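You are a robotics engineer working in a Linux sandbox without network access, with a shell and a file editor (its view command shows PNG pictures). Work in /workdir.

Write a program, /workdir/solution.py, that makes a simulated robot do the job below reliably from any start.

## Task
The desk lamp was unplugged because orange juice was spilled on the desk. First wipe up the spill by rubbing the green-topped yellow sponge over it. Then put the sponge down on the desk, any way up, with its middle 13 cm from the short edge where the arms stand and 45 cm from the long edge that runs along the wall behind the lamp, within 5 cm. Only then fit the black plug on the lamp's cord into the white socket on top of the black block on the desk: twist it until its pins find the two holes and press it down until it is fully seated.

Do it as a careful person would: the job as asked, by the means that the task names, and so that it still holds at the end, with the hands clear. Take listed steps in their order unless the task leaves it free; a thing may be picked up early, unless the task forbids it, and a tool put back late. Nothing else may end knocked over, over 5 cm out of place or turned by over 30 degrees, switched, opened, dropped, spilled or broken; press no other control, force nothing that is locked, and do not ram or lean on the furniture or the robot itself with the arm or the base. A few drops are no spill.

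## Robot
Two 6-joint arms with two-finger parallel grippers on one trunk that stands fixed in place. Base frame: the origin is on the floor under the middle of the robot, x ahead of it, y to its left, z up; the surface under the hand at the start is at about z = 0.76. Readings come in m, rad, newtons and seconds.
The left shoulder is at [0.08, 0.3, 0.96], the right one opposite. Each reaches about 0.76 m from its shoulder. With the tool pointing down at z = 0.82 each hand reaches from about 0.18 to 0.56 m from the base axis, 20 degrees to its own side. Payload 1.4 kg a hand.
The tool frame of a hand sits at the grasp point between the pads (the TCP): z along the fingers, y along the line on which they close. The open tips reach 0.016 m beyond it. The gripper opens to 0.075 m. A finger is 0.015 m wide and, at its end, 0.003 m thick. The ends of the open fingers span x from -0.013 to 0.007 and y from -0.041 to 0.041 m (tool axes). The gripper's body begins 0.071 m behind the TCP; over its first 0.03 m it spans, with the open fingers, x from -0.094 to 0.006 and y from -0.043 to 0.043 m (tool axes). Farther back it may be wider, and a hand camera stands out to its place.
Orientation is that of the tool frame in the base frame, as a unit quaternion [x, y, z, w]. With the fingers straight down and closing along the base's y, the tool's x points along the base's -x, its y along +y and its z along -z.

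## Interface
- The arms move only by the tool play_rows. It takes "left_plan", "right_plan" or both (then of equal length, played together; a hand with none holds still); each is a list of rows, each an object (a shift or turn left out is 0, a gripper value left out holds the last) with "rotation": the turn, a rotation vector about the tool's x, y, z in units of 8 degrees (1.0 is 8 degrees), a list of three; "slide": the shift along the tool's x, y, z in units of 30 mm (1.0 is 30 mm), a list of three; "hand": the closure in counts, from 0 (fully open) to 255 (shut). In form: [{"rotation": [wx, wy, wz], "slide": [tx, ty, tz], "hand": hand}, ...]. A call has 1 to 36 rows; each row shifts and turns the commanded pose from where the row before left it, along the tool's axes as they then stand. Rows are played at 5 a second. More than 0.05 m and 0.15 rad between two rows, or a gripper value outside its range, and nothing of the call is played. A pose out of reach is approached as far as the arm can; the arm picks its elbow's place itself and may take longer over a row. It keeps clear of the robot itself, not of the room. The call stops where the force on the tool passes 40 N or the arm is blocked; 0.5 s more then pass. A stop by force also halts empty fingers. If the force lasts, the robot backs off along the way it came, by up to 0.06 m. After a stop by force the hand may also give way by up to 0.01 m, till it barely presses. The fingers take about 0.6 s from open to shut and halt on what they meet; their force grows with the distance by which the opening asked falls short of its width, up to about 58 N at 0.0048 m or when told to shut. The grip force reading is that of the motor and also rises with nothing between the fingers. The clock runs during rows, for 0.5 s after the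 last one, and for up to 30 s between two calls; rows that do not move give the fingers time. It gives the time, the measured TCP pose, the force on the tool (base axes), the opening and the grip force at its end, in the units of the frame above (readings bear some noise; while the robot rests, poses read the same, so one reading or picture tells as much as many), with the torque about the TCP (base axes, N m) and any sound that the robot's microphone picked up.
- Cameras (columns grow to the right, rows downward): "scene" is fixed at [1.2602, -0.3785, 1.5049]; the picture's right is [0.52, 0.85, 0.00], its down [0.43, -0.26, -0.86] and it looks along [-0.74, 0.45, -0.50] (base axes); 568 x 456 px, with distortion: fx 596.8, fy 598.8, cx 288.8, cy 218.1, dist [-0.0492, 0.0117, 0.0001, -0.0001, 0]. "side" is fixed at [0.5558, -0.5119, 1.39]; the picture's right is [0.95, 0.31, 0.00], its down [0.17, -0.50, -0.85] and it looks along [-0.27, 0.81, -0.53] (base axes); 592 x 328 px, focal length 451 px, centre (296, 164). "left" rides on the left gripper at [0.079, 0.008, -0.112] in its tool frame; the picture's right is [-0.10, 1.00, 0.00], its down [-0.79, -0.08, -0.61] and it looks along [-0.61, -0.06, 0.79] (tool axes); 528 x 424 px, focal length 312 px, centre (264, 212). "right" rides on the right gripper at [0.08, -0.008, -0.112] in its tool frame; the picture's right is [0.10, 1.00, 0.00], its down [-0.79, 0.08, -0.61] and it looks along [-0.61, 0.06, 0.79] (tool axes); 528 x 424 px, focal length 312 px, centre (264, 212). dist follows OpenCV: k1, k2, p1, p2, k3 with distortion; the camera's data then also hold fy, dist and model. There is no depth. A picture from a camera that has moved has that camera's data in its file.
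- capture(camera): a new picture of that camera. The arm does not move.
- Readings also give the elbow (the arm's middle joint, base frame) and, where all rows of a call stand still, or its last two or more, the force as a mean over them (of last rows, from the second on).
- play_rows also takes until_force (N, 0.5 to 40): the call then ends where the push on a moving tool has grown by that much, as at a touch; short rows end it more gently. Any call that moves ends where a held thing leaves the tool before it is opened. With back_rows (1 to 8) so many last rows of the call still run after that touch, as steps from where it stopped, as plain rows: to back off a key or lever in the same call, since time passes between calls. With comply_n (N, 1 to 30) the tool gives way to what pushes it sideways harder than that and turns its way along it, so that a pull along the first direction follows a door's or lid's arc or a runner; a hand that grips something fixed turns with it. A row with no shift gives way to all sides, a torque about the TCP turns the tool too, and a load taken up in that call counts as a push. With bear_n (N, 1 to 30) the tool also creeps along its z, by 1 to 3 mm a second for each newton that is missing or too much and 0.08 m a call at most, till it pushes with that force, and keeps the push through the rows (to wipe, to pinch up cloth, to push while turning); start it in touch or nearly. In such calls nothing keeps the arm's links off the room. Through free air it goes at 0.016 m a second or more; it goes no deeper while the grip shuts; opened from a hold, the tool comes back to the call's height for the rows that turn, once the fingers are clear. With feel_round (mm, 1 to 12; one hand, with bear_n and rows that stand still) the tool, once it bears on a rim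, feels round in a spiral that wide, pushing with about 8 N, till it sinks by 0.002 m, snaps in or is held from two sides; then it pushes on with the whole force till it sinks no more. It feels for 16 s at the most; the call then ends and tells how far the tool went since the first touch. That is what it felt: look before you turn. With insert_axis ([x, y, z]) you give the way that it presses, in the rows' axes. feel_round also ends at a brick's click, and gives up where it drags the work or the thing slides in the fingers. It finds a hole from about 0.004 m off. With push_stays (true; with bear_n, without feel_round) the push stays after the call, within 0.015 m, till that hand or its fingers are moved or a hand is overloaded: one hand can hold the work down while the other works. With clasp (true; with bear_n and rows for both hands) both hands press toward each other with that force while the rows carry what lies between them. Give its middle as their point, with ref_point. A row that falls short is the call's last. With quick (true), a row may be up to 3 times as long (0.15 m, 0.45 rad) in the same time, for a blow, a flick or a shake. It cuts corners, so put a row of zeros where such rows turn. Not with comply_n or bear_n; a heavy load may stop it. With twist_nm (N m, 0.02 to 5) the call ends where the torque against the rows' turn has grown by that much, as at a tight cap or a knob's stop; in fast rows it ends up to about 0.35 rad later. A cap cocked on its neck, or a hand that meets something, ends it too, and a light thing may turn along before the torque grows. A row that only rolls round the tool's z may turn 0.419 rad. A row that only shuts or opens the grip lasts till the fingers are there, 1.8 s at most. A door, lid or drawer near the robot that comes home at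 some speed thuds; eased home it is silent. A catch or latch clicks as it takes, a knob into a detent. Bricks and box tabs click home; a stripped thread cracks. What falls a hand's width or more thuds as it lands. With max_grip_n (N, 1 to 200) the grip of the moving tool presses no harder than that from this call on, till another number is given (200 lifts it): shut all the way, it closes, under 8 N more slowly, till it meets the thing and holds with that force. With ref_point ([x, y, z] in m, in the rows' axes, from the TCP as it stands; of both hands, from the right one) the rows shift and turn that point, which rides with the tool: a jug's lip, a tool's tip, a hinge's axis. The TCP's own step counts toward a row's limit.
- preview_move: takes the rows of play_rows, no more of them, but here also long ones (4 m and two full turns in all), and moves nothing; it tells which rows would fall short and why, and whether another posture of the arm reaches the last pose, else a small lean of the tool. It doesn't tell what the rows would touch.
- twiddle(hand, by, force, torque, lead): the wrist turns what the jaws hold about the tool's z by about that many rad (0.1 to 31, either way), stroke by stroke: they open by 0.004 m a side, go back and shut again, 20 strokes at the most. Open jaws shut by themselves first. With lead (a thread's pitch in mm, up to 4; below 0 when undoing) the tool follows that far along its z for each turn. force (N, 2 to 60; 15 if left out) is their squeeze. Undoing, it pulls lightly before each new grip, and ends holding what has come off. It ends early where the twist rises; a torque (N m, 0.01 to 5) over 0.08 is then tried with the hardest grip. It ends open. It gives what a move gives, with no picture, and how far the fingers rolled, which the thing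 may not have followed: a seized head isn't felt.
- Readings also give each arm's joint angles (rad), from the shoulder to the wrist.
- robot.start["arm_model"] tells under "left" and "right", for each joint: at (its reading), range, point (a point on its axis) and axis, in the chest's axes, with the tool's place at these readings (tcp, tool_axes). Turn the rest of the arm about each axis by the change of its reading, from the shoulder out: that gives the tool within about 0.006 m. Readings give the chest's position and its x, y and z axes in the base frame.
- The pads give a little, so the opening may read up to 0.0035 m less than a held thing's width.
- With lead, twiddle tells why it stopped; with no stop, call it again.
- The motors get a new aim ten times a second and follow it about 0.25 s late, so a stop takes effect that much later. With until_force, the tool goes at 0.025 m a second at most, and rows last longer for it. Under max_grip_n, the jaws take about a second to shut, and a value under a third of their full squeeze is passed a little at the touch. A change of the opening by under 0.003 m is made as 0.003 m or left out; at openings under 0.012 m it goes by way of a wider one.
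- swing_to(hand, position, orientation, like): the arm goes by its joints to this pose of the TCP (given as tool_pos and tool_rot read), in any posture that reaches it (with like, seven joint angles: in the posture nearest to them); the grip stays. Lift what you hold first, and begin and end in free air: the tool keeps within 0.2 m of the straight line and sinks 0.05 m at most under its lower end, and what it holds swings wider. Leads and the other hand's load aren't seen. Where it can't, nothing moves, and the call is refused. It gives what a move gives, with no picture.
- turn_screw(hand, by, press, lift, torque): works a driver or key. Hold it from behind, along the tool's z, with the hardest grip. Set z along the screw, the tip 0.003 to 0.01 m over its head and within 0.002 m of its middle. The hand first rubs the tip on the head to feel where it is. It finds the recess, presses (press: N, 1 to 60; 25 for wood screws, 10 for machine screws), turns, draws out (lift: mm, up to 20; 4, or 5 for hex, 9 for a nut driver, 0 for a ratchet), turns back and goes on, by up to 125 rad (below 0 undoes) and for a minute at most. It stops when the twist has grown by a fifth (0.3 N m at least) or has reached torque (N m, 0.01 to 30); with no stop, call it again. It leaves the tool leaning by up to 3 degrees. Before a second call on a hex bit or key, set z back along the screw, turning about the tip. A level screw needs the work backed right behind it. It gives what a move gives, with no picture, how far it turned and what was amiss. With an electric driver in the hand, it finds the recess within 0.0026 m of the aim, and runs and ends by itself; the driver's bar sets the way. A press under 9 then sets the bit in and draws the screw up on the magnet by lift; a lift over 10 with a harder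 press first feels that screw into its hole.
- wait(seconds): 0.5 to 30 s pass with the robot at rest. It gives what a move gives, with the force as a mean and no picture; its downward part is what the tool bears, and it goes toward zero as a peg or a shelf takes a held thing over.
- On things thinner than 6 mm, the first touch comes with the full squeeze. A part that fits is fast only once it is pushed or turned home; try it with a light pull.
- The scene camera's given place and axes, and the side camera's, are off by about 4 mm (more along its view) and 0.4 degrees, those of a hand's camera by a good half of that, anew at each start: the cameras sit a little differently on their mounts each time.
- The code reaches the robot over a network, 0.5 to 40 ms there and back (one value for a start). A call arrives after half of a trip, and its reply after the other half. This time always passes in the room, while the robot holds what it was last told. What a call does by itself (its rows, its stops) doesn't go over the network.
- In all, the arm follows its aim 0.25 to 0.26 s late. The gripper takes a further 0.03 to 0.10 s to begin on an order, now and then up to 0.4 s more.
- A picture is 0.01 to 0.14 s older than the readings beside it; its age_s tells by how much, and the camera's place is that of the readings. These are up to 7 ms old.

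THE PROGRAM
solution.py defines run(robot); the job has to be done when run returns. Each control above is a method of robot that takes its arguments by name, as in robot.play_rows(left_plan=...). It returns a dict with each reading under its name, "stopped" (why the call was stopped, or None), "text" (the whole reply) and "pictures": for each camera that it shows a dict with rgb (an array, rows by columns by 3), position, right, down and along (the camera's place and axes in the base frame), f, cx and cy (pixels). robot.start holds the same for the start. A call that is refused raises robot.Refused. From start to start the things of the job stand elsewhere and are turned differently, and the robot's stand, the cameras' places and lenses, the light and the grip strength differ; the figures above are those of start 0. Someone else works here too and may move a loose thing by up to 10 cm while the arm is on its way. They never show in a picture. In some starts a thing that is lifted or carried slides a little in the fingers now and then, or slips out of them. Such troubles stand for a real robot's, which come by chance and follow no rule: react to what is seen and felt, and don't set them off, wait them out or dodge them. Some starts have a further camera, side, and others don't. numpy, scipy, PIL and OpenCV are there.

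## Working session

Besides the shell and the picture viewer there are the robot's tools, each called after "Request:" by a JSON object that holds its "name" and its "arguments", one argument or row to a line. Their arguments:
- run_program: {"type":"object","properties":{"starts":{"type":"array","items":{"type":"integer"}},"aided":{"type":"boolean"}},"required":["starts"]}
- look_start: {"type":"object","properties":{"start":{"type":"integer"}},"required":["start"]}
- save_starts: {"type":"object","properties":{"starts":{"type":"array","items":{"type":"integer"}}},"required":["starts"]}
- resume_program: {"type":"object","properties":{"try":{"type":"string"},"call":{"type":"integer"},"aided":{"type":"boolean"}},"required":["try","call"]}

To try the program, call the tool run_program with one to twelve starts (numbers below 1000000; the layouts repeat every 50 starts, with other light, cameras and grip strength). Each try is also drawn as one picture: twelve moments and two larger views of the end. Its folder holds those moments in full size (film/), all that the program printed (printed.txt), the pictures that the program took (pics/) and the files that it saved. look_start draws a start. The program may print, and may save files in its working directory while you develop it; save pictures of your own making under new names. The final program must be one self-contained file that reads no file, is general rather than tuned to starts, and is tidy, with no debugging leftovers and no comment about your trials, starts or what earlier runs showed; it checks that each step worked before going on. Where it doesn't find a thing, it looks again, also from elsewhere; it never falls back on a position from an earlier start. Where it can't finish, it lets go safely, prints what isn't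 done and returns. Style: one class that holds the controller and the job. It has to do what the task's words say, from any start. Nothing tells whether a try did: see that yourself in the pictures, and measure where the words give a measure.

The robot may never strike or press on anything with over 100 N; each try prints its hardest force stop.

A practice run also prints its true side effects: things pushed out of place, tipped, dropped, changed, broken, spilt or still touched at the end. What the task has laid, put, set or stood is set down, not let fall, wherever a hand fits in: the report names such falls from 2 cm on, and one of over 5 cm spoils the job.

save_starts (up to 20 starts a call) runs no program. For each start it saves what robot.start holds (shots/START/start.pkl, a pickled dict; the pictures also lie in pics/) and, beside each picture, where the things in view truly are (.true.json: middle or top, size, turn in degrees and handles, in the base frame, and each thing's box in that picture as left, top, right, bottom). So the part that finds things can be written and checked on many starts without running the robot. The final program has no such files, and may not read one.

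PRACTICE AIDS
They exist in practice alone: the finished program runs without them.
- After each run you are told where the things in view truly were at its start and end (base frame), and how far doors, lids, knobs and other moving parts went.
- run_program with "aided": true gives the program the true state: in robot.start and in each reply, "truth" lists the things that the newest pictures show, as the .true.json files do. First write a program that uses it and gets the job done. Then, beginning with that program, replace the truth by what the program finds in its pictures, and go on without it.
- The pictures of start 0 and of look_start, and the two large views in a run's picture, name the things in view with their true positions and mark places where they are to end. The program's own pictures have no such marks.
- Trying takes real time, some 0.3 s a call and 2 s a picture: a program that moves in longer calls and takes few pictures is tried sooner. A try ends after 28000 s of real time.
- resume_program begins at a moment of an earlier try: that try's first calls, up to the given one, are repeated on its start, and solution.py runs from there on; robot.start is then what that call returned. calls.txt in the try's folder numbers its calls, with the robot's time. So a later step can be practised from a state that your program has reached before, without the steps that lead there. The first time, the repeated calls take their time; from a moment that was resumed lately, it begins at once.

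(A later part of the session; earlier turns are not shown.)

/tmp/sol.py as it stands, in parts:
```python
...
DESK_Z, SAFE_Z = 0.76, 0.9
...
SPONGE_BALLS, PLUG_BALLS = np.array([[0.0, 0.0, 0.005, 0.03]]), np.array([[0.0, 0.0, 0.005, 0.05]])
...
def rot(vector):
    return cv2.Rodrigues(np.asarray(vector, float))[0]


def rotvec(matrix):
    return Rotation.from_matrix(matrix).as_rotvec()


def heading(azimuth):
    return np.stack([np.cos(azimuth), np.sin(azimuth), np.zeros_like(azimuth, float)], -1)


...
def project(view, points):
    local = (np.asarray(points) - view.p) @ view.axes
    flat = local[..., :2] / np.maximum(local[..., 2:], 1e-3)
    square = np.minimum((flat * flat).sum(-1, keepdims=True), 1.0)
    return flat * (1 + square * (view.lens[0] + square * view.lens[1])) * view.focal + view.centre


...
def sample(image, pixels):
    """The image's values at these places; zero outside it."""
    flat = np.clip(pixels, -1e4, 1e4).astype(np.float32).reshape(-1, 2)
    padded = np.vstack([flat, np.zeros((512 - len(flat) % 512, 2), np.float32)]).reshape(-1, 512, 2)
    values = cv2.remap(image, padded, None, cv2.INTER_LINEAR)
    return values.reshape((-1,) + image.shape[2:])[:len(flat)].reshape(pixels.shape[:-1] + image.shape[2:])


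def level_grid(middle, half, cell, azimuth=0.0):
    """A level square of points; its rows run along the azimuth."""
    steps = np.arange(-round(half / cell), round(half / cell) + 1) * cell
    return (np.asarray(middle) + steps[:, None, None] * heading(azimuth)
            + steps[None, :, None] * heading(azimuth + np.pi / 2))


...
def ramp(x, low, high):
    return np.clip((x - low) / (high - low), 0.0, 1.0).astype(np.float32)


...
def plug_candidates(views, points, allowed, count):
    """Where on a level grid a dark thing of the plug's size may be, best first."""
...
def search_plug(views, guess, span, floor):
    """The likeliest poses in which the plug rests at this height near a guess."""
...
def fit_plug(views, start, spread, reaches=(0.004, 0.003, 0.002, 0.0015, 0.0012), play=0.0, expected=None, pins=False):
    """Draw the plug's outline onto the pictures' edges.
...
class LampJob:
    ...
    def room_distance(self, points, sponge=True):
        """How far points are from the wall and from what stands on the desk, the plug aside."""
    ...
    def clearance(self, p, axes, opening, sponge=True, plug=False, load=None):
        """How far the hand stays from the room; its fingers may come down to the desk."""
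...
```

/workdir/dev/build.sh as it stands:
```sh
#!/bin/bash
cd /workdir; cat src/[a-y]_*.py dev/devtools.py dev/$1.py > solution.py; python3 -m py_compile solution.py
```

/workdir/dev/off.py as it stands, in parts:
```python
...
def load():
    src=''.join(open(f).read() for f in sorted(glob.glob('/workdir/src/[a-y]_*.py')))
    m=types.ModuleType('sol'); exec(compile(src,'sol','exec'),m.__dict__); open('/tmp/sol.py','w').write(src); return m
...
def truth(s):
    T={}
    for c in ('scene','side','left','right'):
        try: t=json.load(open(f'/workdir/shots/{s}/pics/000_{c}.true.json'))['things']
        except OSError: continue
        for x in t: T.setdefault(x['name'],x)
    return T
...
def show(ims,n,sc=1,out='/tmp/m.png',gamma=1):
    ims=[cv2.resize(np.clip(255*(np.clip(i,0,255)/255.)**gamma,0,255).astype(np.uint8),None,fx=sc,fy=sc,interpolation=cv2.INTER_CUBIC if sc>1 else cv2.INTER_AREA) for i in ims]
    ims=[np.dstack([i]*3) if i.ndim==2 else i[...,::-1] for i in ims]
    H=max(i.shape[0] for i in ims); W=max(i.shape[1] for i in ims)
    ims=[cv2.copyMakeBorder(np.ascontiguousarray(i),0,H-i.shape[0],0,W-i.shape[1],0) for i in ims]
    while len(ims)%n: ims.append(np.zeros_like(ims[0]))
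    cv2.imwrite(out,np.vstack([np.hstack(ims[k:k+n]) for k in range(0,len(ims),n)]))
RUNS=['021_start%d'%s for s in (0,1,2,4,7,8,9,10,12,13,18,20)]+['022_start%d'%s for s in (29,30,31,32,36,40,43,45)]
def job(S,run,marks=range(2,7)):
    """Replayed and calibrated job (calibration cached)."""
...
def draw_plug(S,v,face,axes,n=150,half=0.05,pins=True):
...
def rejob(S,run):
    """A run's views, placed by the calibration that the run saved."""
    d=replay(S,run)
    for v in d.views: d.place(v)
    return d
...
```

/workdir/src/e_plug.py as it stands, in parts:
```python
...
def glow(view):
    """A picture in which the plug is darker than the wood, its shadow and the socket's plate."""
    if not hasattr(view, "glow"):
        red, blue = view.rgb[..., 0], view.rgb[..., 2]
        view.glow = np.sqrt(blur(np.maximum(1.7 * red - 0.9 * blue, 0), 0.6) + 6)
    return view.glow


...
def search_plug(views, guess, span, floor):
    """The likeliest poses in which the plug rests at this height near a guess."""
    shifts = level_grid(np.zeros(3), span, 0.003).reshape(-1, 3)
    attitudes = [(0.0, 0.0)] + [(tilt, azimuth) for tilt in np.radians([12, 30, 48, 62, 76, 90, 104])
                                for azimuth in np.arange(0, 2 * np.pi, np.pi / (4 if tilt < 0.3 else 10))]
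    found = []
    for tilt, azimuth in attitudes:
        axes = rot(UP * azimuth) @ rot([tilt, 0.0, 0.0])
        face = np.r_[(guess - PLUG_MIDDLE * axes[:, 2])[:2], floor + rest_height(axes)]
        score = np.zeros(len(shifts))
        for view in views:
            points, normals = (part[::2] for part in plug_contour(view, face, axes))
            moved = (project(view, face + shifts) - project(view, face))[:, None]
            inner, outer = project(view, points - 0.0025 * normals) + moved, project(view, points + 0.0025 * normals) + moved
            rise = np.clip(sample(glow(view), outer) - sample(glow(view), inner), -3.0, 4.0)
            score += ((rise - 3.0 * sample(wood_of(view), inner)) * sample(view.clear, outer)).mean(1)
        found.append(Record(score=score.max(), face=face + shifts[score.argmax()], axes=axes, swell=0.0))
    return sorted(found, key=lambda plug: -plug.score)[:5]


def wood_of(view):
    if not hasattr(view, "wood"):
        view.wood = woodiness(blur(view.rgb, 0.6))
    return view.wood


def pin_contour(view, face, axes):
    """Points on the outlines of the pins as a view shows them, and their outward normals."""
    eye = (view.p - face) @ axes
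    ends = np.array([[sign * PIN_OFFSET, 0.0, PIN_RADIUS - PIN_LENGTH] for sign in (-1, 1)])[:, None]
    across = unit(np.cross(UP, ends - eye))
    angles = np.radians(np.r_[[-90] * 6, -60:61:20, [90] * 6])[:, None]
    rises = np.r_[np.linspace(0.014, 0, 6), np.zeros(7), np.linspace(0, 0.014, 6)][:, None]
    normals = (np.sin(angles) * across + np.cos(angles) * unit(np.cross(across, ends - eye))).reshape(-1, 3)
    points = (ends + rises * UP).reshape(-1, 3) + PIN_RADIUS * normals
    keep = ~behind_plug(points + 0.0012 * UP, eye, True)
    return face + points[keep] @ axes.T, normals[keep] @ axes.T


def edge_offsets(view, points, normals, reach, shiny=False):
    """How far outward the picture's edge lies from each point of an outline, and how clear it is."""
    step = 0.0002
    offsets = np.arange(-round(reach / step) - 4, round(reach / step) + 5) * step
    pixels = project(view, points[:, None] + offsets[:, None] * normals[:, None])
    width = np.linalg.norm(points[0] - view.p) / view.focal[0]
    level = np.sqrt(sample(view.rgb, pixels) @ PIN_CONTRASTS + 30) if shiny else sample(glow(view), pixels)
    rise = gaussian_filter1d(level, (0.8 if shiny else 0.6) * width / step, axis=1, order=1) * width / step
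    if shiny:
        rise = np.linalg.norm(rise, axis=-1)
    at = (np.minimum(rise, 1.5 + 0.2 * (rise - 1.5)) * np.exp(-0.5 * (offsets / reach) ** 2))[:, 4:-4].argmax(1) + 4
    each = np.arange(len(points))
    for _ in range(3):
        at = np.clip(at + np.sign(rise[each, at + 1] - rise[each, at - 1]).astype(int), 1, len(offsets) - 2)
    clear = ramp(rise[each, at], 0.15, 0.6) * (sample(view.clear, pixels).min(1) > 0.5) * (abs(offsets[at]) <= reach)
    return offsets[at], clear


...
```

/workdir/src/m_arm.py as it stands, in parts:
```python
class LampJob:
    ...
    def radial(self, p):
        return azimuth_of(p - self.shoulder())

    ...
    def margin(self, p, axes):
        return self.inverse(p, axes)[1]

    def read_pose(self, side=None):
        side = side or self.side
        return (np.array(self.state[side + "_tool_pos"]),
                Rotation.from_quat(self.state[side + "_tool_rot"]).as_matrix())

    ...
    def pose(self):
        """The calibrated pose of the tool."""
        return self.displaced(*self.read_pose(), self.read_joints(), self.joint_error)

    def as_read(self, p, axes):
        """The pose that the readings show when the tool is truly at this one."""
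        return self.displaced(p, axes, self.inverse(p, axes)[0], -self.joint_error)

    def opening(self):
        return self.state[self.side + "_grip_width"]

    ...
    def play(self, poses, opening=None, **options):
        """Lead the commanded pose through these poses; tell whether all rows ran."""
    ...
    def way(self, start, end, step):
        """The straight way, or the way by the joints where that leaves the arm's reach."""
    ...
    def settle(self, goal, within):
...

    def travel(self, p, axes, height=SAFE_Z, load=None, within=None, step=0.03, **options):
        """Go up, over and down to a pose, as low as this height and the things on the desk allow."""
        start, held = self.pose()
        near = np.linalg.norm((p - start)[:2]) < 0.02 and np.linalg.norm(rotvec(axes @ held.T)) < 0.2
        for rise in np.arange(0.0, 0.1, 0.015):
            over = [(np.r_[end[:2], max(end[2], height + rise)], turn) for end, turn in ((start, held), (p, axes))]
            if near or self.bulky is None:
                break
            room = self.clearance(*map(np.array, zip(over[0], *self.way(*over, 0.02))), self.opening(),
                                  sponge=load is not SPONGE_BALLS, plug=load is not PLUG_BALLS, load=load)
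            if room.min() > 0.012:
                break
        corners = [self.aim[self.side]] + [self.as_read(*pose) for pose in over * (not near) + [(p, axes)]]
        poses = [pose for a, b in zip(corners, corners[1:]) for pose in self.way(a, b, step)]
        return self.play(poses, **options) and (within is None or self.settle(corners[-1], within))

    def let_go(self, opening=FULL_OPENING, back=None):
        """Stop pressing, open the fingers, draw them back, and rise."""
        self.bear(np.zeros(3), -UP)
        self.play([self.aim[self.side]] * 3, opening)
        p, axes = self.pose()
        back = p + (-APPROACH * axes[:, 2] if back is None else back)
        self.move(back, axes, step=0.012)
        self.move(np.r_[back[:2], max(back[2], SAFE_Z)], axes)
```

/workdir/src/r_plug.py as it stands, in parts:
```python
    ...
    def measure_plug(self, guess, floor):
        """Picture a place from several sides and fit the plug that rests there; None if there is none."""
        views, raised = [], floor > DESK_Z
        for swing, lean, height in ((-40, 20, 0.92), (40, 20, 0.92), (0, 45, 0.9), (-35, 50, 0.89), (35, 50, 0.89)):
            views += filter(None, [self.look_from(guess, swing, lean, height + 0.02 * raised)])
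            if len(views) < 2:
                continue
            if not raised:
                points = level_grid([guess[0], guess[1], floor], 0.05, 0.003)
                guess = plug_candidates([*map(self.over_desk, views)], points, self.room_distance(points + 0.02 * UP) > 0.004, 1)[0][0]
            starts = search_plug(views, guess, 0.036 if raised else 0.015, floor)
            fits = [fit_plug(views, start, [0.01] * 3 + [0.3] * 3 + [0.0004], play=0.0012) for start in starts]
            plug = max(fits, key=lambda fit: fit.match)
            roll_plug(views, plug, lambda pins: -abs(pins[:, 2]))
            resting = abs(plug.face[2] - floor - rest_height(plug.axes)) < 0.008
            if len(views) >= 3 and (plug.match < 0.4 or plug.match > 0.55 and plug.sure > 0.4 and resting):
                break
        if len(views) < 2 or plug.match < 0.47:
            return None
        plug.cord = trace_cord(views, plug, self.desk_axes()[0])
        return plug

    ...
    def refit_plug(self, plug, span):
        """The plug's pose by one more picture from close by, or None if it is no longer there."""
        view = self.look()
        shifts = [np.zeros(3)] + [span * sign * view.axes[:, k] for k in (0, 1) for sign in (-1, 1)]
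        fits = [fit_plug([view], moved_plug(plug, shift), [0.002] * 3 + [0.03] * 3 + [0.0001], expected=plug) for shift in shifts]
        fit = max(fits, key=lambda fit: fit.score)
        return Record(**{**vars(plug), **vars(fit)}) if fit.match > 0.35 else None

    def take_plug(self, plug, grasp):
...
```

View /tmp/m.png

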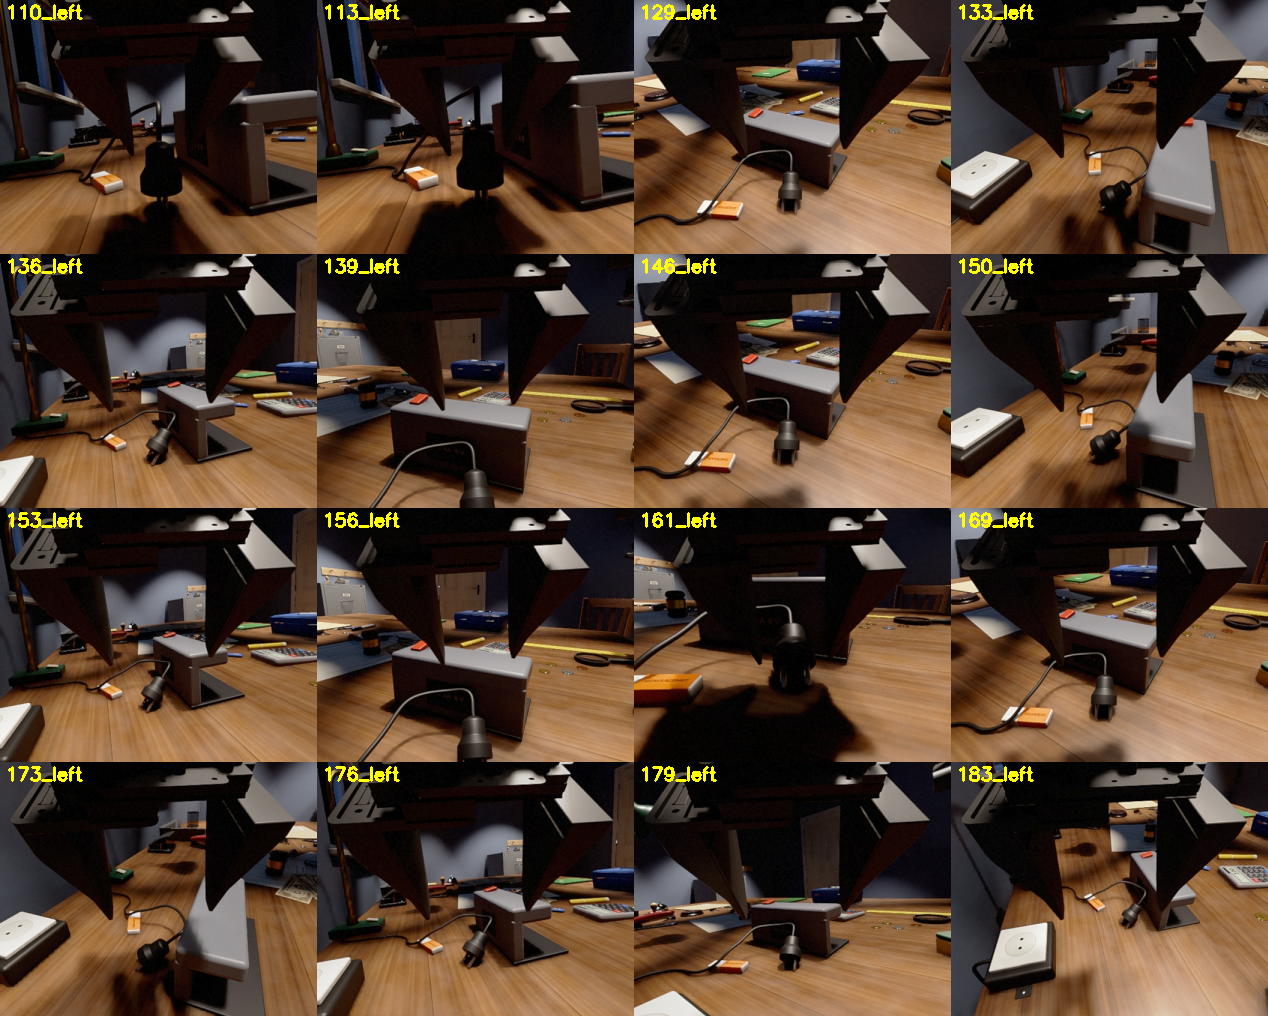

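```bash
cd /workdir && cat > /tmp/t34.py <<'EOF'
import sys; sys.path.insert(0,'/workdir/dev')
from off import *
S=load(); np.set_printoptions(precision=1,suppress=True)
d=rejob(S,'034_start0'); calls=[v.call for v in d.views]; print(calls)
ims=[]
for a,b in ((109,118),(125,134),(146,158)):
    V=[v for v in d.views if a<v.call<=b]; guess=np.array([0.62,0.17,0.786])
    for n in range(2,len(V)+1):
        views=V[:n]; points=S.level_grid([guess[0],guess[1],0.76],0.05,0.003)
        guess=S.plug_candidates([*map(d.over_desk,views)],points,d.room_distance(points+0.02*S.UP)>0.004,1)[0][0]
        starts=S.search_plug(views,guess,0.015,0.76)
        fits=[S.fit_plug(views,st,[0.01]*3+[0.3]*3+[0.0004],play=0.0012) for st in starts]
        print(a,n,guess*1000,[('%.2f/%.2f/%.0f'%(st.score,f.match,np.degrees(np.arccos(f.axes[2,2])))) for st,f in zip(starts,fits)])
    f=max(fits,key=lambda f:f.match)
    ims+=[draw_plug(S,v,fc,f.axes,n=200) for v,fc in zip(views,f.faces)]+[np.zeros((200,200,3))]*(5-len(views))
show(ims,5)
EOF
python3 /tmp/t34.py
```

```text
[4, 7, 10, 13, 16, 19, 22, 25, 30, 33, 36, 39, 42, 45, 50, 53, 70, 73, 76, 81, 84, 87, 91, 95, 97, 112, 115, 118, 121, 128, 131, 134, 137, 142, 149, 152, 155, 158, 161, 166, 169, 172, 175, 178, 181, 184, 189, 192, 195, 198, 201, 204, 207, 212, 215, 218, 221, 224, 227]
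109 2 [626. 173. 786.] ['4.02/0.56/50', '3.90/0.40/90', '3.79/0.35/109', '3.64/0.54/49', '3.63/0.30/47']
109 3 [626. 173. 786.] ['5.82/0.54/50', '4.85/0.40/89', '4.85/0.41/83', '4.67/0.29/51', '4.57/0.32/48']
125 2 [620. 170. 786.] ['4.05/0.44/83', '3.90/0.33/107', '3.81/0.58/50', '3.72/0.34/43', '3.56/0.33/94']
125 3 [620. 170. 786.] ['5.31/0.52/51', '5.10/0.43/84', '4.92/0.31/91', '4.92/0.37/74', '4.82/0.29/54']
146 2 [626. 173. 786.] ['4.32/0.30/102', '4.03/0.56/49', '3.78/0.34/44', '3.69/0.31/103', '3.54/0.36/74']
146 3 [626. 170. 786.] ['5.71/0.49/51', '5.15/0.36/68', '4.99/0.31/54', '4.96/0.29/103', '4.83/0.35/86']
146 4 [626. 173. 786.] ['5.83/0.28/91', '5.80/0.36/79', '5.80/0.34/87', '5.74/0.36/86', '5.72/0.27/108']
```

View /tmp/m.png

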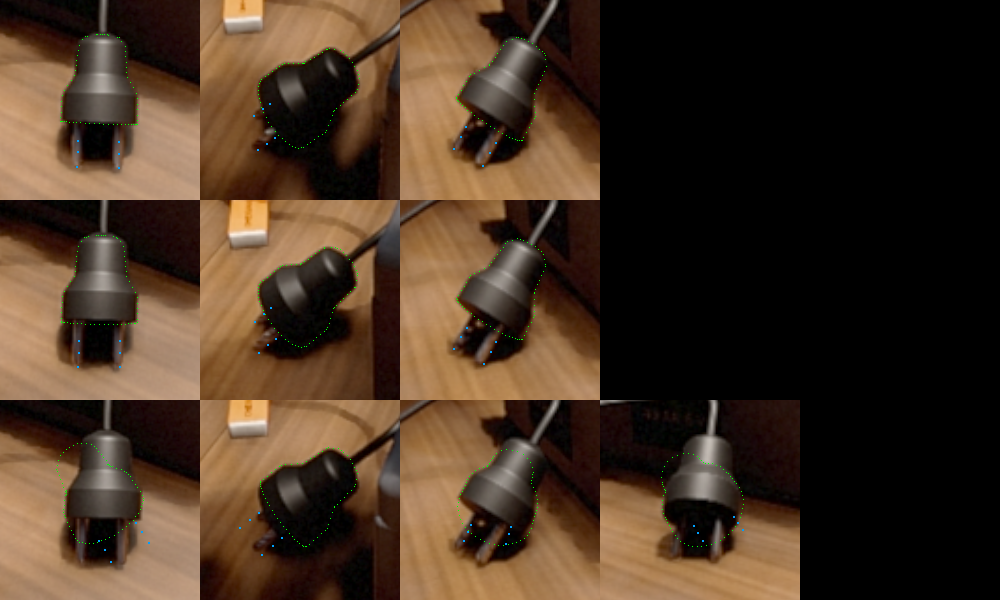

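```bash
cd /workdir && cat /tmp/t26.py | head -40
```

```text
import sys,time; sys.path.insert(0,'/workdir/dev')
from off import *
np.set_printoptions(precision=0,suppress=True,linewidth=200)
S=load(); ims=[]; sets=[]
for run in RUNS:
    d=job(S,run); t=d.T['lamp plug']; c=np.array(t['centre'])+(d.socket-np.array(d.T['desk socket']['centre']))*[1,1,0]
    sets.append((d.n,d,[d.views[i] for i in (8,9,11)],c))
for s,lo in ((2,28),(5,28),(1,28),(5,70)):
    d=rejob(S,'026_start%d'%s); V=[v for v in d.views if v.call>lo+2][:3]; sets.append((s,d,V,V[0].truth['lamp plug']['centre']))
for n,d,V,c in sets:
    t0=time.process_time(); f=fit_views(S,d,V,c); ex,ey=d.desk_axes()
    print(n,'%.2f %.2f tilt %.0f dir %.0f anchor %.0f %.1fs'%(f.match,f.sure,np.degrees(np.arccos(f.axes[2,2])),np.degrees(S.azimuth_of(f.cord[-1]-f.cord[0])),np.degrees(S.azimuth_of(d.socket+0.263*ex+0.04*ey-f.face)),time.process_time()-t0),end=' | ')
    for v in V[:2]:
        im=draw_plug(S,v,f.face,f.axes,130,0.11); c=f.face+0.01*f.axes[:,2]; x=S.project(v,c); r=0.11*v.focal[0]/np.linalg.norm(c-v.p)
        for u in np.rint(((x-S.project(v,f.cord))/r+1)/2*129).astype(int): cv2.circle(im,(int(u[0]),int(u[1])),1,(255,0,255),-1)
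        cv2.putText(im,str(n),(2,125),0,0.4,(255,255,255)); ims.append(im)
show(ims,12)
```

```bash
cd /workdir && cat > /tmp/t35.py <<'EOF'
import sys,time,os; sys.path.insert(0,'/workdir/dev')
from off import *
np.set_printoptions(precision=0,suppress=True,linewidth=200)
S=load()
def get_sets():
    if os.path.exists('/tmp/sets.pkl'): return pickle.load(open('/tmp/sets.pkl','rb'))
    sets=[]
    for run in RUNS:
        d=job(S,run); t=d.T['lamp plug']; c=np.array(t['centre'])+(d.socket-np.array(d.T['desk socket']['centre']))*[1,1,0]
        sets.append((d.n,[d.views[i] for i in (8,9,11)],c,t))
    for s,lo in ((2,28),(5,28),(1,28),(5,70)):
        d=rejob(S,'026_start%d'%s); V=[v for v in d.views if v.call>lo+2][:3]; t=V[0].truth['lamp plug']; sets.append((s,V,t['centre'],t))
    d=rejob(S,'034_start0')
    for a,b in ((109,118),(125,134),(146,155),(146,161)):
        V=[v for v in d.views if a<v.call<=b]; t=V[0].truth['lamp plug']; sets.append((100+a,V,[0.626,0.173,0.786],t))
    pickle.dump(sets,open('/tmp/sets.pkl','wb')); return sets
if __name__=='__main__':
    R=[]
    for n,V,c,t in get_sets():
        fits=[S.fit_plug(V,st,[0.01]*3+[0.3]*3+[0.0004],play=0.0012) for st in S.search_plug(V,np.array(c),0.015,0.76)]
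        f=max(fits,key=lambda f:f.match); tilt=np.degrees(np.arccos(min(f.axes[2,2],1)))
        wrong=[g.match for g in fits if g.axes[:,2]@f.axes[:,2]<0.93]
        print('%d %.2f/%.2f e%.0f'%(n,f.match,max(wrong+[0]),tilt-t['tilt']),end=' | '); R.append((f.match,max(wrong+[0]),abs(tilt-t['tilt'])))
    R=np.array(R); print('\nmean %.2f min %.2f wrong max %.2f, min gap %.2f, tilt err med %.1f max %.1f'%(R[:,0].mean(),R[:,0].min(),R[:,1].max(),(R[:,0]-R[:,1]).min(),np.median(R[:,2]),R[:,2].max()))
EOF
python3 /tmp/t35.py
cp src/e_plug.py /tmp/e_plug_old.py
python3 - <<'EOF'
def sub(f,a,b,n=1):
    s=open(f).read(); assert s.count(a)>=1,(f,a); open(f,'w').write(s.replace(a,b,n))
f='/workdir/src/e_plug.py'
sub(f,'''    if shiny:
        rise = np.linalg.norm(rise, axis=-1)
''','''    if shiny:
        rise = np.linalg.norm(rise, axis=-1)
    else:
        rise = np.maximum(rise, -0.7 * rise * lit_before_dark(view, pixels[:, 0], pixels[:, -1])[:, None])
''')
sub(f,'''def pin_contour(''','''def lit_before_dark(view, inner, outer):
    """Whether a part of the plug catches the light and has something darker behind it."""
    return ramp(sample(glow(view), inner) - sample(glow(view), outer), 0.3, 1.0) * (1 - sample(wood_of(view), inner))


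def pin_contour(''')
sub(f,'''            score += ((rise - 3.0 * sample(wood_of(view), inner))''','''            rise = np.maximum(rise, -0.6 * rise * lit_before_dark(view, inner, outer))
            score += ((rise - 3.0 * sample(wood_of(view), inner))''')
EOF
python3 /tmp/t35.py
```

```text
0 0.65/0.00 e-1 | 1 0.80/0.00 e-1 | 2 0.83/0.00 e1 | 4 0.78/0.00 e1 | 7 0.73/0.00 e-1 | 8 0.77/0.00 e1 | 9 0.82/0.52 e0 | 10 0.83/0.00 e-0 | 12 0.74/0.00 e0 | 13 0.59/0.47 e0 | 18 0.80/0.50 e-1 | 20 0.59/0.39 e0 | 29 0.43/0.28 e27 | 30 0.82/0.00 e1 | 31 0.90/0.58 e-0 | 32 0.54/0.42 e-2 | 36 0.75/0.46 e2 | 40 0.74/0.52 e0 | 43 0.81/0.38 e-1 | 45 0.78/0.00 e-0 | 2 0.86/0.00 e2 | 5 0.77/0.00 e0 | 1 0.79/0.00 e-1 | 5 0.80/0.45 e-1 | 209 0.54/0.41 e-1 | 225 0.52/0.38 e-0 | 246 0.49/0.41 e0 | 246 0.38/0.35 e39 | 
mean 0.71 min 0.38 wrong max 0.58, min gap 0.02, tilt err med 1.0 max 39.3
0 0.73/0.00 e-1 | 1 0.82/0.00 e-1 | 2 0.87/0.00 e0 | 4 0.81/0.00 e1 | 7 0.73/0.00 e-1 | 8 0.90/0.00 e1 | 9 0.85/0.56 e-0 | 10 0.83/0.00 e0 | 12 0.74/0.00 e0 | 13 0.72/0.00 e-1 | 18 0.78/0.53 e-1 | 20 0.58/0.46 e1 | 29 0.73/0.49 e1 | 30 0.87/0.00 e1 | 31 0.87/0.54 e-0 | 32 0.69/0.43 e-1 | 36 0.76/0.53 e3 | 40 0.74/0.56 e-1 | 43 0.82/0.51 e-1 | 45 0.79/0.00 e-1 | 2 0.88/0.00 e2 | 5 0.80/0.00 e-1 | 1 0.83/0.00 e-1 | 5 0.85/0.46 e-1 | 209 0.67/0.32 e-1 | 225 0.62/0.43 e-1 | 246 0.66/0.37 e-2 | 246 0.62/0.39 e-1 | 
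mean 0.77 min 0.58 wrong max 0.56, min gap 0.12, tilt err med 0.9 max 2.6
```

```bash
cd /workdir && python3 - <<'EOF'
def sub(f,a,b,n=1):
    s=open(f).read(); assert s.count(a)>=1,(f,a); open(f,'w').write(s.replace(a,b,n))
f='/workdir/src/m_arm.py'
s=open(f).read(); i=s.index('    def travel'); j=s.index('    def let_go')
s=s[:i]+'''    def reachable(self, p, axes):
        """The pose, leant outward as far as it takes for the arm to reach it."""
        across = heading(self.radial(p) + np.pi / 2)
        options = np.array([rot(-lean * across) @ axes for lean in np.arange(0.0, 0.7, 0.05)])
        return p, options[np.minimum(self.margin(p, options), 0.08).argmax()]

    def overpass(self, ends, height, load):
        """The corners above two poses between which the hand and its load pass the things on the desk."""
        def room(poses):
            return self.clearance(*map(np.array, zip(*poses)), self.opening(), sponge=load is not SPONGE_BALLS,
                                  plug=load is not PLUG_BALLS, load=load).min()

        for rise in np.arange(0.0, 0.1, 0.015):
            over = [self.reachable(np.r_[p[:2], max(p[2], height + rise)], axes) for p, axes in ends]
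            if self.bulky is None or room(self.way(*over, 0.02)) > min(0.012, room(over) - 0.002):
                break
        return over

    def travel(self, p, axes, height=SAFE_Z, load=None, within=None, step=0.03, **options):
        """Go up, over and down to a pose, as low as this height and the things on the desk allow."""
        ends = [self.pose(), (p, axes)]
        near = np.linalg.norm((p - ends[0][0])[:2]) < 0.02 and np.linalg.norm(rotvec(axes @ ends[0][1].T)) < 0.2
        over = [] if near else self.overpass(ends, height, load)
        for corner in [corner for corner, end in zip(over, ends) if corner[0][2] > end[0][2]] + ends[1:]:
            goal = self.as_read(*corner)
            self.play(self.way(self.aim[self.side], goal, step), **options)
            if self.state["stopped"] or np.linalg.norm(self.read_pose()[0] - goal[0]) > 0.04:
                return False
        return within is None or self.settle(goal, within)

'''+s[j:]
open(f,'w').write(s)
f='/workdir/src/r_plug.py'
sub(f,'''        views, raised = [], floor > DESK_Z
''','''        views, raised, plug = [], floor > DESK_Z, None
''')
sub(f,'''0.036 if raised else 0.015, floor)
''','''0.036 if raised else 0.015, floor) + [plug] * (plug is not None)
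''')
sub(f,'''(plug.match < 0.4 or plug.match > 0.55 and plug.sure > 0.4 and resting)''','''(plug.match < 0.42 or plug.match > 0.62 and plug.sure > 0.4 and resting)''')
sub(f,'plug.match < 0.47','plug.match < 0.5')
sub(f,'''        return Record(**{**vars(plug), **vars(fit)}) if fit.match > 0.35 else None
''','''        if fit.match > 0.4:
            return Record(**{**vars(plug), **vars(fit)})
        body = project(view, plug.face + np.outer(np.linspace(0.004, 0.034, 8), plug.axes[:, 2]))
        return plug if sample(wood_of(view), body).mean() < 0.2 else None
''')
EOF
bash dev/build.sh full
cat > dev/rep.py <<'EOF'
import sys,glob,re
# rep.py RUN [starts...] : compact traces
run=sys.argv[1]; want=sys.argv[2:]
for r in sorted(glob.glob(f'/workdir/runs/{run}_start*'),key=lambda r:int(r.split('start')[1])):
    n=r.split('start')[1]; L=open(r+'/trace.txt').read().split('\n') if glob.glob(r+'/trace.txt') else []
    if n in want:
        print('==',n); print('\n'.join(re.sub(r'\s+',' ',l).replace(', None','').replace('[ ','[')[:175] for l in L))
    elif not want:
        out=[]
        for l in L:
            w=l.split()
            if len(w)<2: continue
            k=w[1]
            if k=='!': out.append('snap' if 'snap' in l else 'thud' if 'thud' in l else '!reach' if 'reach' in l else '!blocked' if 'blocked' in l else '!force' if 'force' in l else '!'+l[-50:])
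            elif k=='juice': out.append('J'+w[2])
            elif k=='wiped': out.append('W' if w[2]=='True' else 'wipe-lost')
            elif k=='plug': out.append('P(t%s m%s)'%(re.search(r'tilt (\S+)',l)[1],re.search(r'match (\S+)',l)[1]))
            elif k=='take': out.append('take(%s%s %s)'%('' if w[2]=='True' else 'ring',w[3],w[5]))
            elif k=='sight': out.append('s(%s%s)'%(','.join('%.0f'%float(x) for x in re.search(r'off \[(.*?)\]',l)[1].split()),' slip' if 'slip 1' in l else ''))
            elif k=='press': out.append('p'+w[2])
            elif k=='gap': out.append('gap'+w[2])
            elif k=='shift': out.append('shift'+w[2])
            elif k=='took' and w[2]=='sponge': out.append('S')
            elif k in('MISSED','LOST','laid','put','PIVOT'): out.append(k)
        print(n,':',' '.join(out),'| calls',L[-2].split()[0] if len(L)>1 else '')
EOF
```

```text
(no output)
```

Request:
{"name": "run_program", "arguments": {
  "starts": [0,1,4,5,12,18,29,39],
  "aided": true
}}

```text
start 0: the program ran to its end; ended at 171 s after 148 calls; force stops 0; side effects: none; picture: runs/035_start0/film.png
truly, at the start (base frame, m): sponge middle [0.393, 0.258, 0.776]; desk middle [1.185, -0.18, 0.38], turned 0.0 degrees; lamp plug middle [0.614, 0.177, 0.789], turned 6.0 degrees; desk socket middle [0.58, 0.38, 0.794], turned 0.0 degrees; coin middle [0.48, -0.185, 0.761], turned 150.0 degrees; magnifying glass middle [0.4, -0.26, 0.769], turned 12.0 degrees; coin middle [0.515, -0.14, 0.761], turned 50.0 degrees; coin middle [0.565, -0.125, 0.761], turned 100.0 degrees; coin middle [0.55, -0.18, 0.761], turned 0.0 degrees
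truly, at the end (base frame, m): sponge middle [0.381, 0.004, 0.776]; desk middle [1.185, -0.18, 0.38], turned 0.0 degrees; lamp plug middle [0.58, 0.38, 0.816], turned 0.0 degrees; desk socket middle [0.58, 0.38, 0.794], turned 0.0 degrees; magnifying glass middle [0.4, -0.26, 0.769], turned 12.0 degrees; ruler middle [0.5, -0.355, 0.761], turned 1.0 degrees; coin middle [0.48, -0.185, 0.761], turned 150.0 degrees; coin middle [0.515, -0.14, 0.761], turned 50.0 degrees; coin middle [0.55, -0.18, 0.761], turned 0.0 degrees; coin middle [0.565, -0.125, 0.761], turned 100.0 degrees
truly, parts that move: note checker switch turns from -12 (shut) to 12 (open) degrees: -12 at the start, -12 to -12 on the way, -12 at the end; desk lamp switch turns from -12 (shut) to 12 (open) degrees: 12 at the start, 12 to 12 on the way, 12 at the end
The job is done.

start 1: the program ran to its end; ended at 188 s after 180 calls; force stops 0; side effects: none; picture: runs/035_start1/film.png
truly, at the start (base frame, m): sponge middle [0.346, 0.269, 0.776]; desk middle [1.135, -0.18, 0.38], turned 0.0 degrees; lamp plug middle [0.557, 0.251, 0.789], turned -30.0 degrees; desk socket middle [0.53, 0.38, 0.794], turned 0.0 degrees; coin middle [0.465, -0.14, 0.761], turned 50.0 degrees; coin middle [0.43, -0.185, 0.761], turned 150.0 degrees; coin middle [0.515, -0.125, 0.761], turned 100.0 degrees; magnifying glass middle [0.35, -0.26, 0.769], turned 12.0 degrees; coin middle [0.5, -0.18, 0.761], turned 0.0 degrees; note checker middle [0.63, 0.07, 0.804], turned 0.0 degrees
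truly, at the end (base frame, m): sponge middle [0.303, 0.144, 0.776]; desk middle [1.135, -0.18, 0.38], turned 0.0 degrees; lamp plug middle [0.557, 0.251, 0.789], turned -30.0 degrees; desk socket middle [0.53, 0.38, 0.794], turned 0.0 degrees; magnifying glass middle [0.35, -0.26, 0.769], turned 12.0 degrees; ruler middle [0.45, -0.355, 0.761], turned 1.0 degrees; coin middle [0.43, -0.185, 0.761], turned 150.0 degrees; coin middle [0.465, -0.14, 0.761], turned 50.0 degrees; coin middle [0.5, -0.18, 0.761], turned 0.0 degrees; coin middle [0.515, -0.125, 0.761], turned 100.0 degrees; eraser middle [0.65, 0.235, 0.766], turned 25.0 degrees; calculator middle [0.65, -0.22, 0.77], turned -8.0 degrees; note checker middle [0.63, 0.07, 0.804], turned 0.0 degrees; lamp cord middle [0.688, 0.288, 0.792]
truly, parts that move: note checker switch turns from -12 (shut) to 12 (open) degrees: -12 at the start, -12 to -12 on the way, -12 at the end; desk lamp switch turns from -12 (shut) to 12 (open) degrees: 12 at the start, 12 to 12 on the way, 12 at the end
Not done: wipe up the spill and put the sponge away; fit the plug (the sponge could not be picked up).

start 4: the program ran to its end; ended at 367 s after 306 calls; force stops 1, the hardest at 50 N; side effects: none; picture: runs/035_start4/film.png
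truly, at the start (base frame, m): sponge middle [0.518, 0.158, 0.776]; desk middle [1.335, -0.28, 0.38], turned 0.0 degrees; lamp plug middle [0.687, 0.076, 0.789], turned 134.0 degrees; desk socket middle [0.73, 0.28, 0.794], turned 0.0 degrees
truly, at the end (base frame, m): sponge middle [0.532, -0.1, 0.776]; desk middle [1.335, -0.28, 0.38], turned 0.0 degrees; lamp plug middle [0.73, 0.28, 0.82], turned 180.0 degrees; desk socket middle [0.73, 0.28, 0.794], turned 0.0 degrees; magnifying glass middle [0.55, -0.36, 0.769], turned 12.0 degrees; coin middle [0.63, -0.285, 0.761], turned 150.0 degrees; coin middle [0.665, -0.24, 0.761], turned 50.0 degrees
truly, parts that move: note checker switch turns from -12 (shut) to 12 (open) degrees: -12 at the start, -12 to -12 on the way, -12 at the end; desk lamp switch turns from -12 (shut) to 12 (open) degrees: 12 at the start, 12 to 12 on the way, 12 at the end
Not done: fit the plug (the plug lies where the hand cannot take it).

start 5: the program ran to its end; ended at 210 s after 198 calls; force stops 0; side effects: none; picture: runs/035_start5/film.png
truly, at the start (base frame, m): sponge middle [0.38, 0.21, 0.776]; desk middle [1.185, -0.23, 0.38], turned 0.0 degrees; lamp plug middle [0.604, 0.177, 0.789], turned 103.0 degrees; desk socket middle [0.58, 0.33, 0.794], turned 0.0 degrees; coin middle [0.515, -0.19, 0.761], turned 50.0 degrees; coin middle [0.48, -0.235, 0.761], turned 150.0 degrees; magnifying glass middle [0.4, -0.31, 0.769], turned 12.0 degrees; coin middle [0.565, -0.175, 0.761], turned 100.0 degrees; coin middle [0.55, -0.23, 0.761], turned 0.0 degrees; note checker middle [0.68, 0.02, 0.804], turned 0.0 degrees
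truly, at the end (base frame, m): sponge middle [0.268, 0.179, 0.776]; desk middle [1.185, -0.23, 0.38], turned 0.0 degrees; lamp plug middle [0.604, 0.177, 0.789], turned 103.0 degrees; desk socket middle [0.58, 0.33, 0.794], turned 0.0 degrees; magnifying glass middle [0.4, -0.31, 0.769], turned 12.0 degrees; coin middle [0.48, -0.235, 0.761], turned 150.0 degrees; ruler middle [0.5, -0.405, 0.761], turned 1.0 degrees; coin middle [0.515, -0.19, 0.761], turned 50.0 degrees; coin middle [0.55, -0.23, 0.761], turned 0.0 degrees; coin middle [0.565, -0.175, 0.761], turned 100.0 degrees
truly, parts that move: note checker switch turns from -12 (shut) to 12 (open) degrees: -12 at the start, -12 to -12 on the way, -12 at the end; desk lamp switch turns from -12 (shut) to 12 (open) degrees: 12 at the start, 12 to 12 on the way, 12 at the end
Not done: wipe up the spill and put the sponge away; fit the plug (the sponge could not be picked up).

start 12: the program ran to its end; ended at 322 s after 223 calls; force stops 0; side effects: none; picture: runs/035_start12/film.png
truly, at the start (base frame, m): sponge middle [0.419, 0.274, 0.776]; desk middle [1.235, -0.18, 0.38], turned 0.0 degrees; lamp plug middle [0.621, 0.214, 0.777], turned 29.0 degrees; desk socket middle [0.63, 0.38, 0.794], turned 0.0 degrees; coin middle [0.53, -0.185, 0.761], turned 150.0 degrees; coin middle [0.565, -0.14, 0.761], turned 50.0 degrees; magnifying glass middle [0.45, -0.26, 0.769], turned 12.0 degrees; coin middle [0.615, -0.125, 0.761], turned 100.0 degrees; coin middle [0.6, -0.18, 0.761], turned 0.0 degrees
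truly, at the end (base frame, m): sponge middle [0.431, 0.0, 0.776]; desk middle [1.235, -0.18, 0.38], turned 0.0 degrees; lamp plug middle [0.63, 0.38, 0.816], turned 0.0 degrees; desk socket middle [0.63, 0.38, 0.794], turned 0.0 degrees; magnifying glass middle [0.45, -0.26, 0.769], turned 12.0 degrees; ruler middle [0.55, -0.355, 0.761], turned 1.0 degrees; coin middle [0.53, -0.185, 0.761], turned 150.0 degrees; coin middle [0.565, -0.14, 0.761], turned 50.0 degrees; coin middle [0.6, -0.18, 0.761], turned 0.0 degrees; coin middle [0.615, -0.125, 0.761], turned 100.0 degrees
truly, parts that move: note checker switch turns from -12 (shut) to 12 (open) degrees: -12 at the start, -12 to -12 on the way, -12 at the end; desk lamp switch turns from -12 (shut) to 12 (open) degrees: 12 at the start, 12 to 12 on the way, 12 at the end
The job is done.

start 18: the program ran to its end; ended at 321 s after 245 calls; force stops 0; side effects: none; picture: runs/035_start18/film.png
truly, at the start (base frame, m): sponge middle [0.414, 0.268, 0.776]; desk middle [1.235, -0.18, 0.38], turned 0.0 degrees; lamp plug middle [0.585, 0.238, 0.778], turned 8.0 degrees; desk socket middle [0.63, 0.38, 0.794], turned 0.0 degrees; coin middle [0.53, -0.185, 0.761], turned 150.0 degrees; coin middle [0.565, -0.14, 0.761], turned 50.0 degrees; magnifying glass middle [0.45, -0.26, 0.769], turned 12.0 degrees; coin middle [0.615, -0.125, 0.761], turned 100.0 degrees; coin middle [0.6, -0.18, 0.761], turned 0.0 degrees
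truly, at the end (base frame, m): sponge middle [0.419, 0.006, 0.776]; desk middle [1.235, -0.18, 0.38], turned 0.0 degrees; lamp plug middle [0.63, 0.38, 0.816], turned 0.0 degrees; desk socket middle [0.63, 0.38, 0.794], turned 0.0 degrees; magnifying glass middle [0.45, -0.26, 0.769], turned 12.0 degrees; coin middle [0.53, -0.185, 0.761], turned 150.0 degrees; ruler middle [0.55, -0.355, 0.761], turned 1.0 degrees; coin middle [0.565, -0.14, 0.761], turned 50.0 degrees; coin middle [0.6, -0.18, 0.761], turned 0.0 degrees; coin middle [0.615, -0.125, 0.761], turned 100.0 degrees
truly, parts that move: note checker switch turns from -12 (shut) to 12 (open) degrees: -12 at the start, -12 to -12 on the way, -12 at the end; desk lamp switch turns from -12 (shut) to 12 (open) degrees: 12 at the start, 12 to 12 on the way, 12 at the end
The job is done.

start 29: the program ran to its end; ended at 199 s after 169 calls; force stops 0; side effects: none; picture: runs/035_start29/film.png
truly, at the start (base frame, m): sponge middle [0.385, 0.225, 0.776]; desk middle [1.185, -0.23, 0.38], turned 0.0 degrees; lamp plug middle [0.604, 0.108, 0.78], turned 39.0 degrees; desk socket middle [0.58, 0.33, 0.794], turned 0.0 degrees; coin middle [0.48, -0.235, 0.761], turned 150.0 degrees; coin middle [0.515, -0.19, 0.761], turned 50.0 degrees; magnifying glass middle [0.4, -0.31, 0.769], turned 12.0 degrees; coin middle [0.565, -0.175, 0.761], turned 100.0 degrees; coin middle [0.55, -0.23, 0.761], turned 0.0 degrees
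truly, at the end (base frame, m): sponge middle [0.372, -0.044, 0.776]; desk middle [1.185, -0.23, 0.38], turned 0.0 degrees; lamp plug middle [0.58, 0.33, 0.816], turned 0.0 degrees; desk socket middle [0.58, 0.33, 0.794], turned 0.0 degrees; magnifying glass middle [0.4, -0.31, 0.769], turned 12.0 degrees; coin middle [0.48, -0.235, 0.761], turned 150.0 degrees; ruler middle [0.5, -0.405, 0.761], turned 1.0 degrees; coin middle [0.515, -0.19, 0.761], turned 50.0 degrees; coin middle [0.55, -0.23, 0.761], turned 0.0 degrees; coin middle [0.565, -0.175, 0.761], turned 100.0 degrees
truly, parts that move: note checker switch turns from -12 (shut) to 12 (open) degrees: -12 at the start, -12 to -12 on the way, -12 at the end; desk lamp switch turns from -12 (shut) to 12 (open) degrees: 12 at the start, 12 to 12 on the way, 12 at the end
The job is done.

start 39: the program ran to its end; ended at 839 s after 546 calls; force stops 0; side effects: none; picture: runs/035_start39/film.png
truly, at the start (base frame, m): sponge middle [0.319, 0.251, 0.776]; desk middle [1.135, -0.18, 0.38], turned 0.0 degrees; lamp plug middle [0.468, 0.261, 0.778], turned 0.0 degrees; desk socket middle [0.53, 0.38, 0.794], turned 0.0 degrees; magnifying glass middle [0.35, -0.26, 0.769], turned 12.0 degrees; ruler middle [0.45, -0.355, 0.761], turned 1.0 degrees; coin middle [0.43, -0.185, 0.761], turned 150.0 degrees; coin middle [0.5, -0.18, 0.761], turned 0.0 degrees; coin middle [0.465, -0.14, 0.761], turned 50.0 degrees; coin middle [0.515, -0.125, 0.761], turned 100.0 degrees; calculator middle [0.65, -0.22, 0.77], turned -8.0 degrees; highlighter middle [0.76, -0.27, 0.769], turned 75.0 degrees; lamp cord middle [0.63, 0.295, 0.77]
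truly, at the end (base frame, m): sponge middle [0.336, -0.001, 0.776]; desk middle [1.135, -0.18, 0.38], turned 0.0 degrees; lamp plug middle [0.53, 0.38, 0.821], turned 180.0 degrees; desk socket middle [0.53, 0.38, 0.794], turned 0.0 degrees; magnifying glass middle [0.35, -0.26, 0.769], turned 12.0 degrees; ruler middle [0.45, -0.355, 0.761], turned 1.0 degrees; coin middle [0.43, -0.185, 0.761], turned 150.0 degrees; coin middle [0.465, -0.14, 0.761], turned 50.0 degrees; coin middle [0.5, -0.18, 0.761], turned 0.0 degrees; coin middle [0.515, -0.125, 0.761], turned 100.0 degrees; lamp cord middle [0.613, 0.388, 0.808]; eraser middle [0.65, 0.235, 0.766], turned 25.0 degrees; calculator middle [0.65, -0.22, 0.77], turned -8.0 degrees; note checker middle [0.634, 0.067, 0.804], turned 0.0 degrees
truly, parts that move: note checker switch turns from -12 (shut) to 12 (open) degrees: -12 at the start, -12 to -12 on the way, -12 at the end; desk lamp switch turns from -12 (shut) to 12 (open) degrees: 12 at the start, 12 to 12 on the way, 12 at the end
Not done: fit the plug (the plug was not found).
```

```bash
cd /workdir && python3 dev/rep.py 035
```

```text
0 : P(t3 m0.77) J22.4 S W put J0.0 P(t3 m0.78) take(50 1.00) s(1,-0,13) s(-2,-0,-12) p15 p20 snap p26 gap0.6 | calls 149
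1 : P(t7 m0.82) J43.6 S !reach wipe-lost !reach S !reach wipe-lost !reach !reach !reach !reach !reach !reach !reach !reach !reach !reach | calls 175
4 : P(t1 m0.85) J43.5 S W put !reach J0.0 P(t2 m0.82) take(60 0.70) s(-4,-6,11 slip) s(-7,-3,-11) s(-8,-2,-13) !force P(t33 m0.51) take(60 0.72) MISSED P(t99 m0.71) shift-53.58 | calls 308
5 : P(t1 m0.84) J43.5 S W put J2.2 S !reach !reach wipe-lost J0.0 !reach !reach !reach !reach !reach !reach | calls 192
12 : P(t104 m0.75) J41.7 S W put J0.0 P(t104 m0.76) shift0.64 take(ring-70 1.00) laid P(t89 m0.87) take(60 1.00) s(-0,-1,14) s(1,-5,-0) s(-7,3,-1) s(4,-6,-0) s(0,-2,-1) s(3,-2,-1) s(0,2,-1) s(-4,-5,-9) s(-3,-4,-14) p15 snap p20 gap0.3 | calls 226
18 : P(t89 m0.78) J33.6 S W put J0.0 P(t89 m0.82) shift0.53 take(ring110 0.97) !reach laid P(t80 m0.84) take(75 1.00) s(4,1,16 slip) s(-1,-2,-2 slip) s(-0,-0,-2) s(2,-5,-1) s(-0,-0,-8) p15 p20 !blocked p26 !blocked p31 !blocked p35 !blocked p38 gap2.6 take(45 1.00) p15 p20 snap p26 gap0.4 | calls 250
29 : P(t47 m0.69) J42.9 S W put J0.0 P(t49 m0.70) shift0.87 take(ring100 0.84) laid P(t52 m0.81) take(55 1.00) s(0,-2,11) s(-1,-0,-12) p15 p20 snap p26 gap0.3 | calls 172
39 : P(t89 m0.84) J19.2 S W put J0.0 P(t89 m0.83) shift0.83 take(60 1.00) laid P(t87 m0.83) shift0.83 take(ring-50 1.00) laid P(t88 m0.79) take(ring70 1.00) s(0,-1,13) s(2,-1,-0) s(0,-2,-0) s(1,1,-0) s(0,-4,-0) s(1,2,-0) s(1,2,0) s(-1,-4,-0) s(0,-3,10) s(1,2,9) s(6,2,10) s(7,-1,10) s(3,4,10) s(-2,0,10) s(0,-2,10) s(1,-3,10) s(4,-5,10) s(1,-0,14) s(-0,-6,2 slip) s(0,0,1) s(0,-1,1) s(4,-1,26) s(12,-3,27) s(17,-6,26) s(17,-7,26) s(12,-10,27) !reach shift0.72 laid !reach P(t103 m0.75) take(ring70 1.00) !reach s(1,-1,12) ! hand): the held thing left the tool; the comma [] | calls 441
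```

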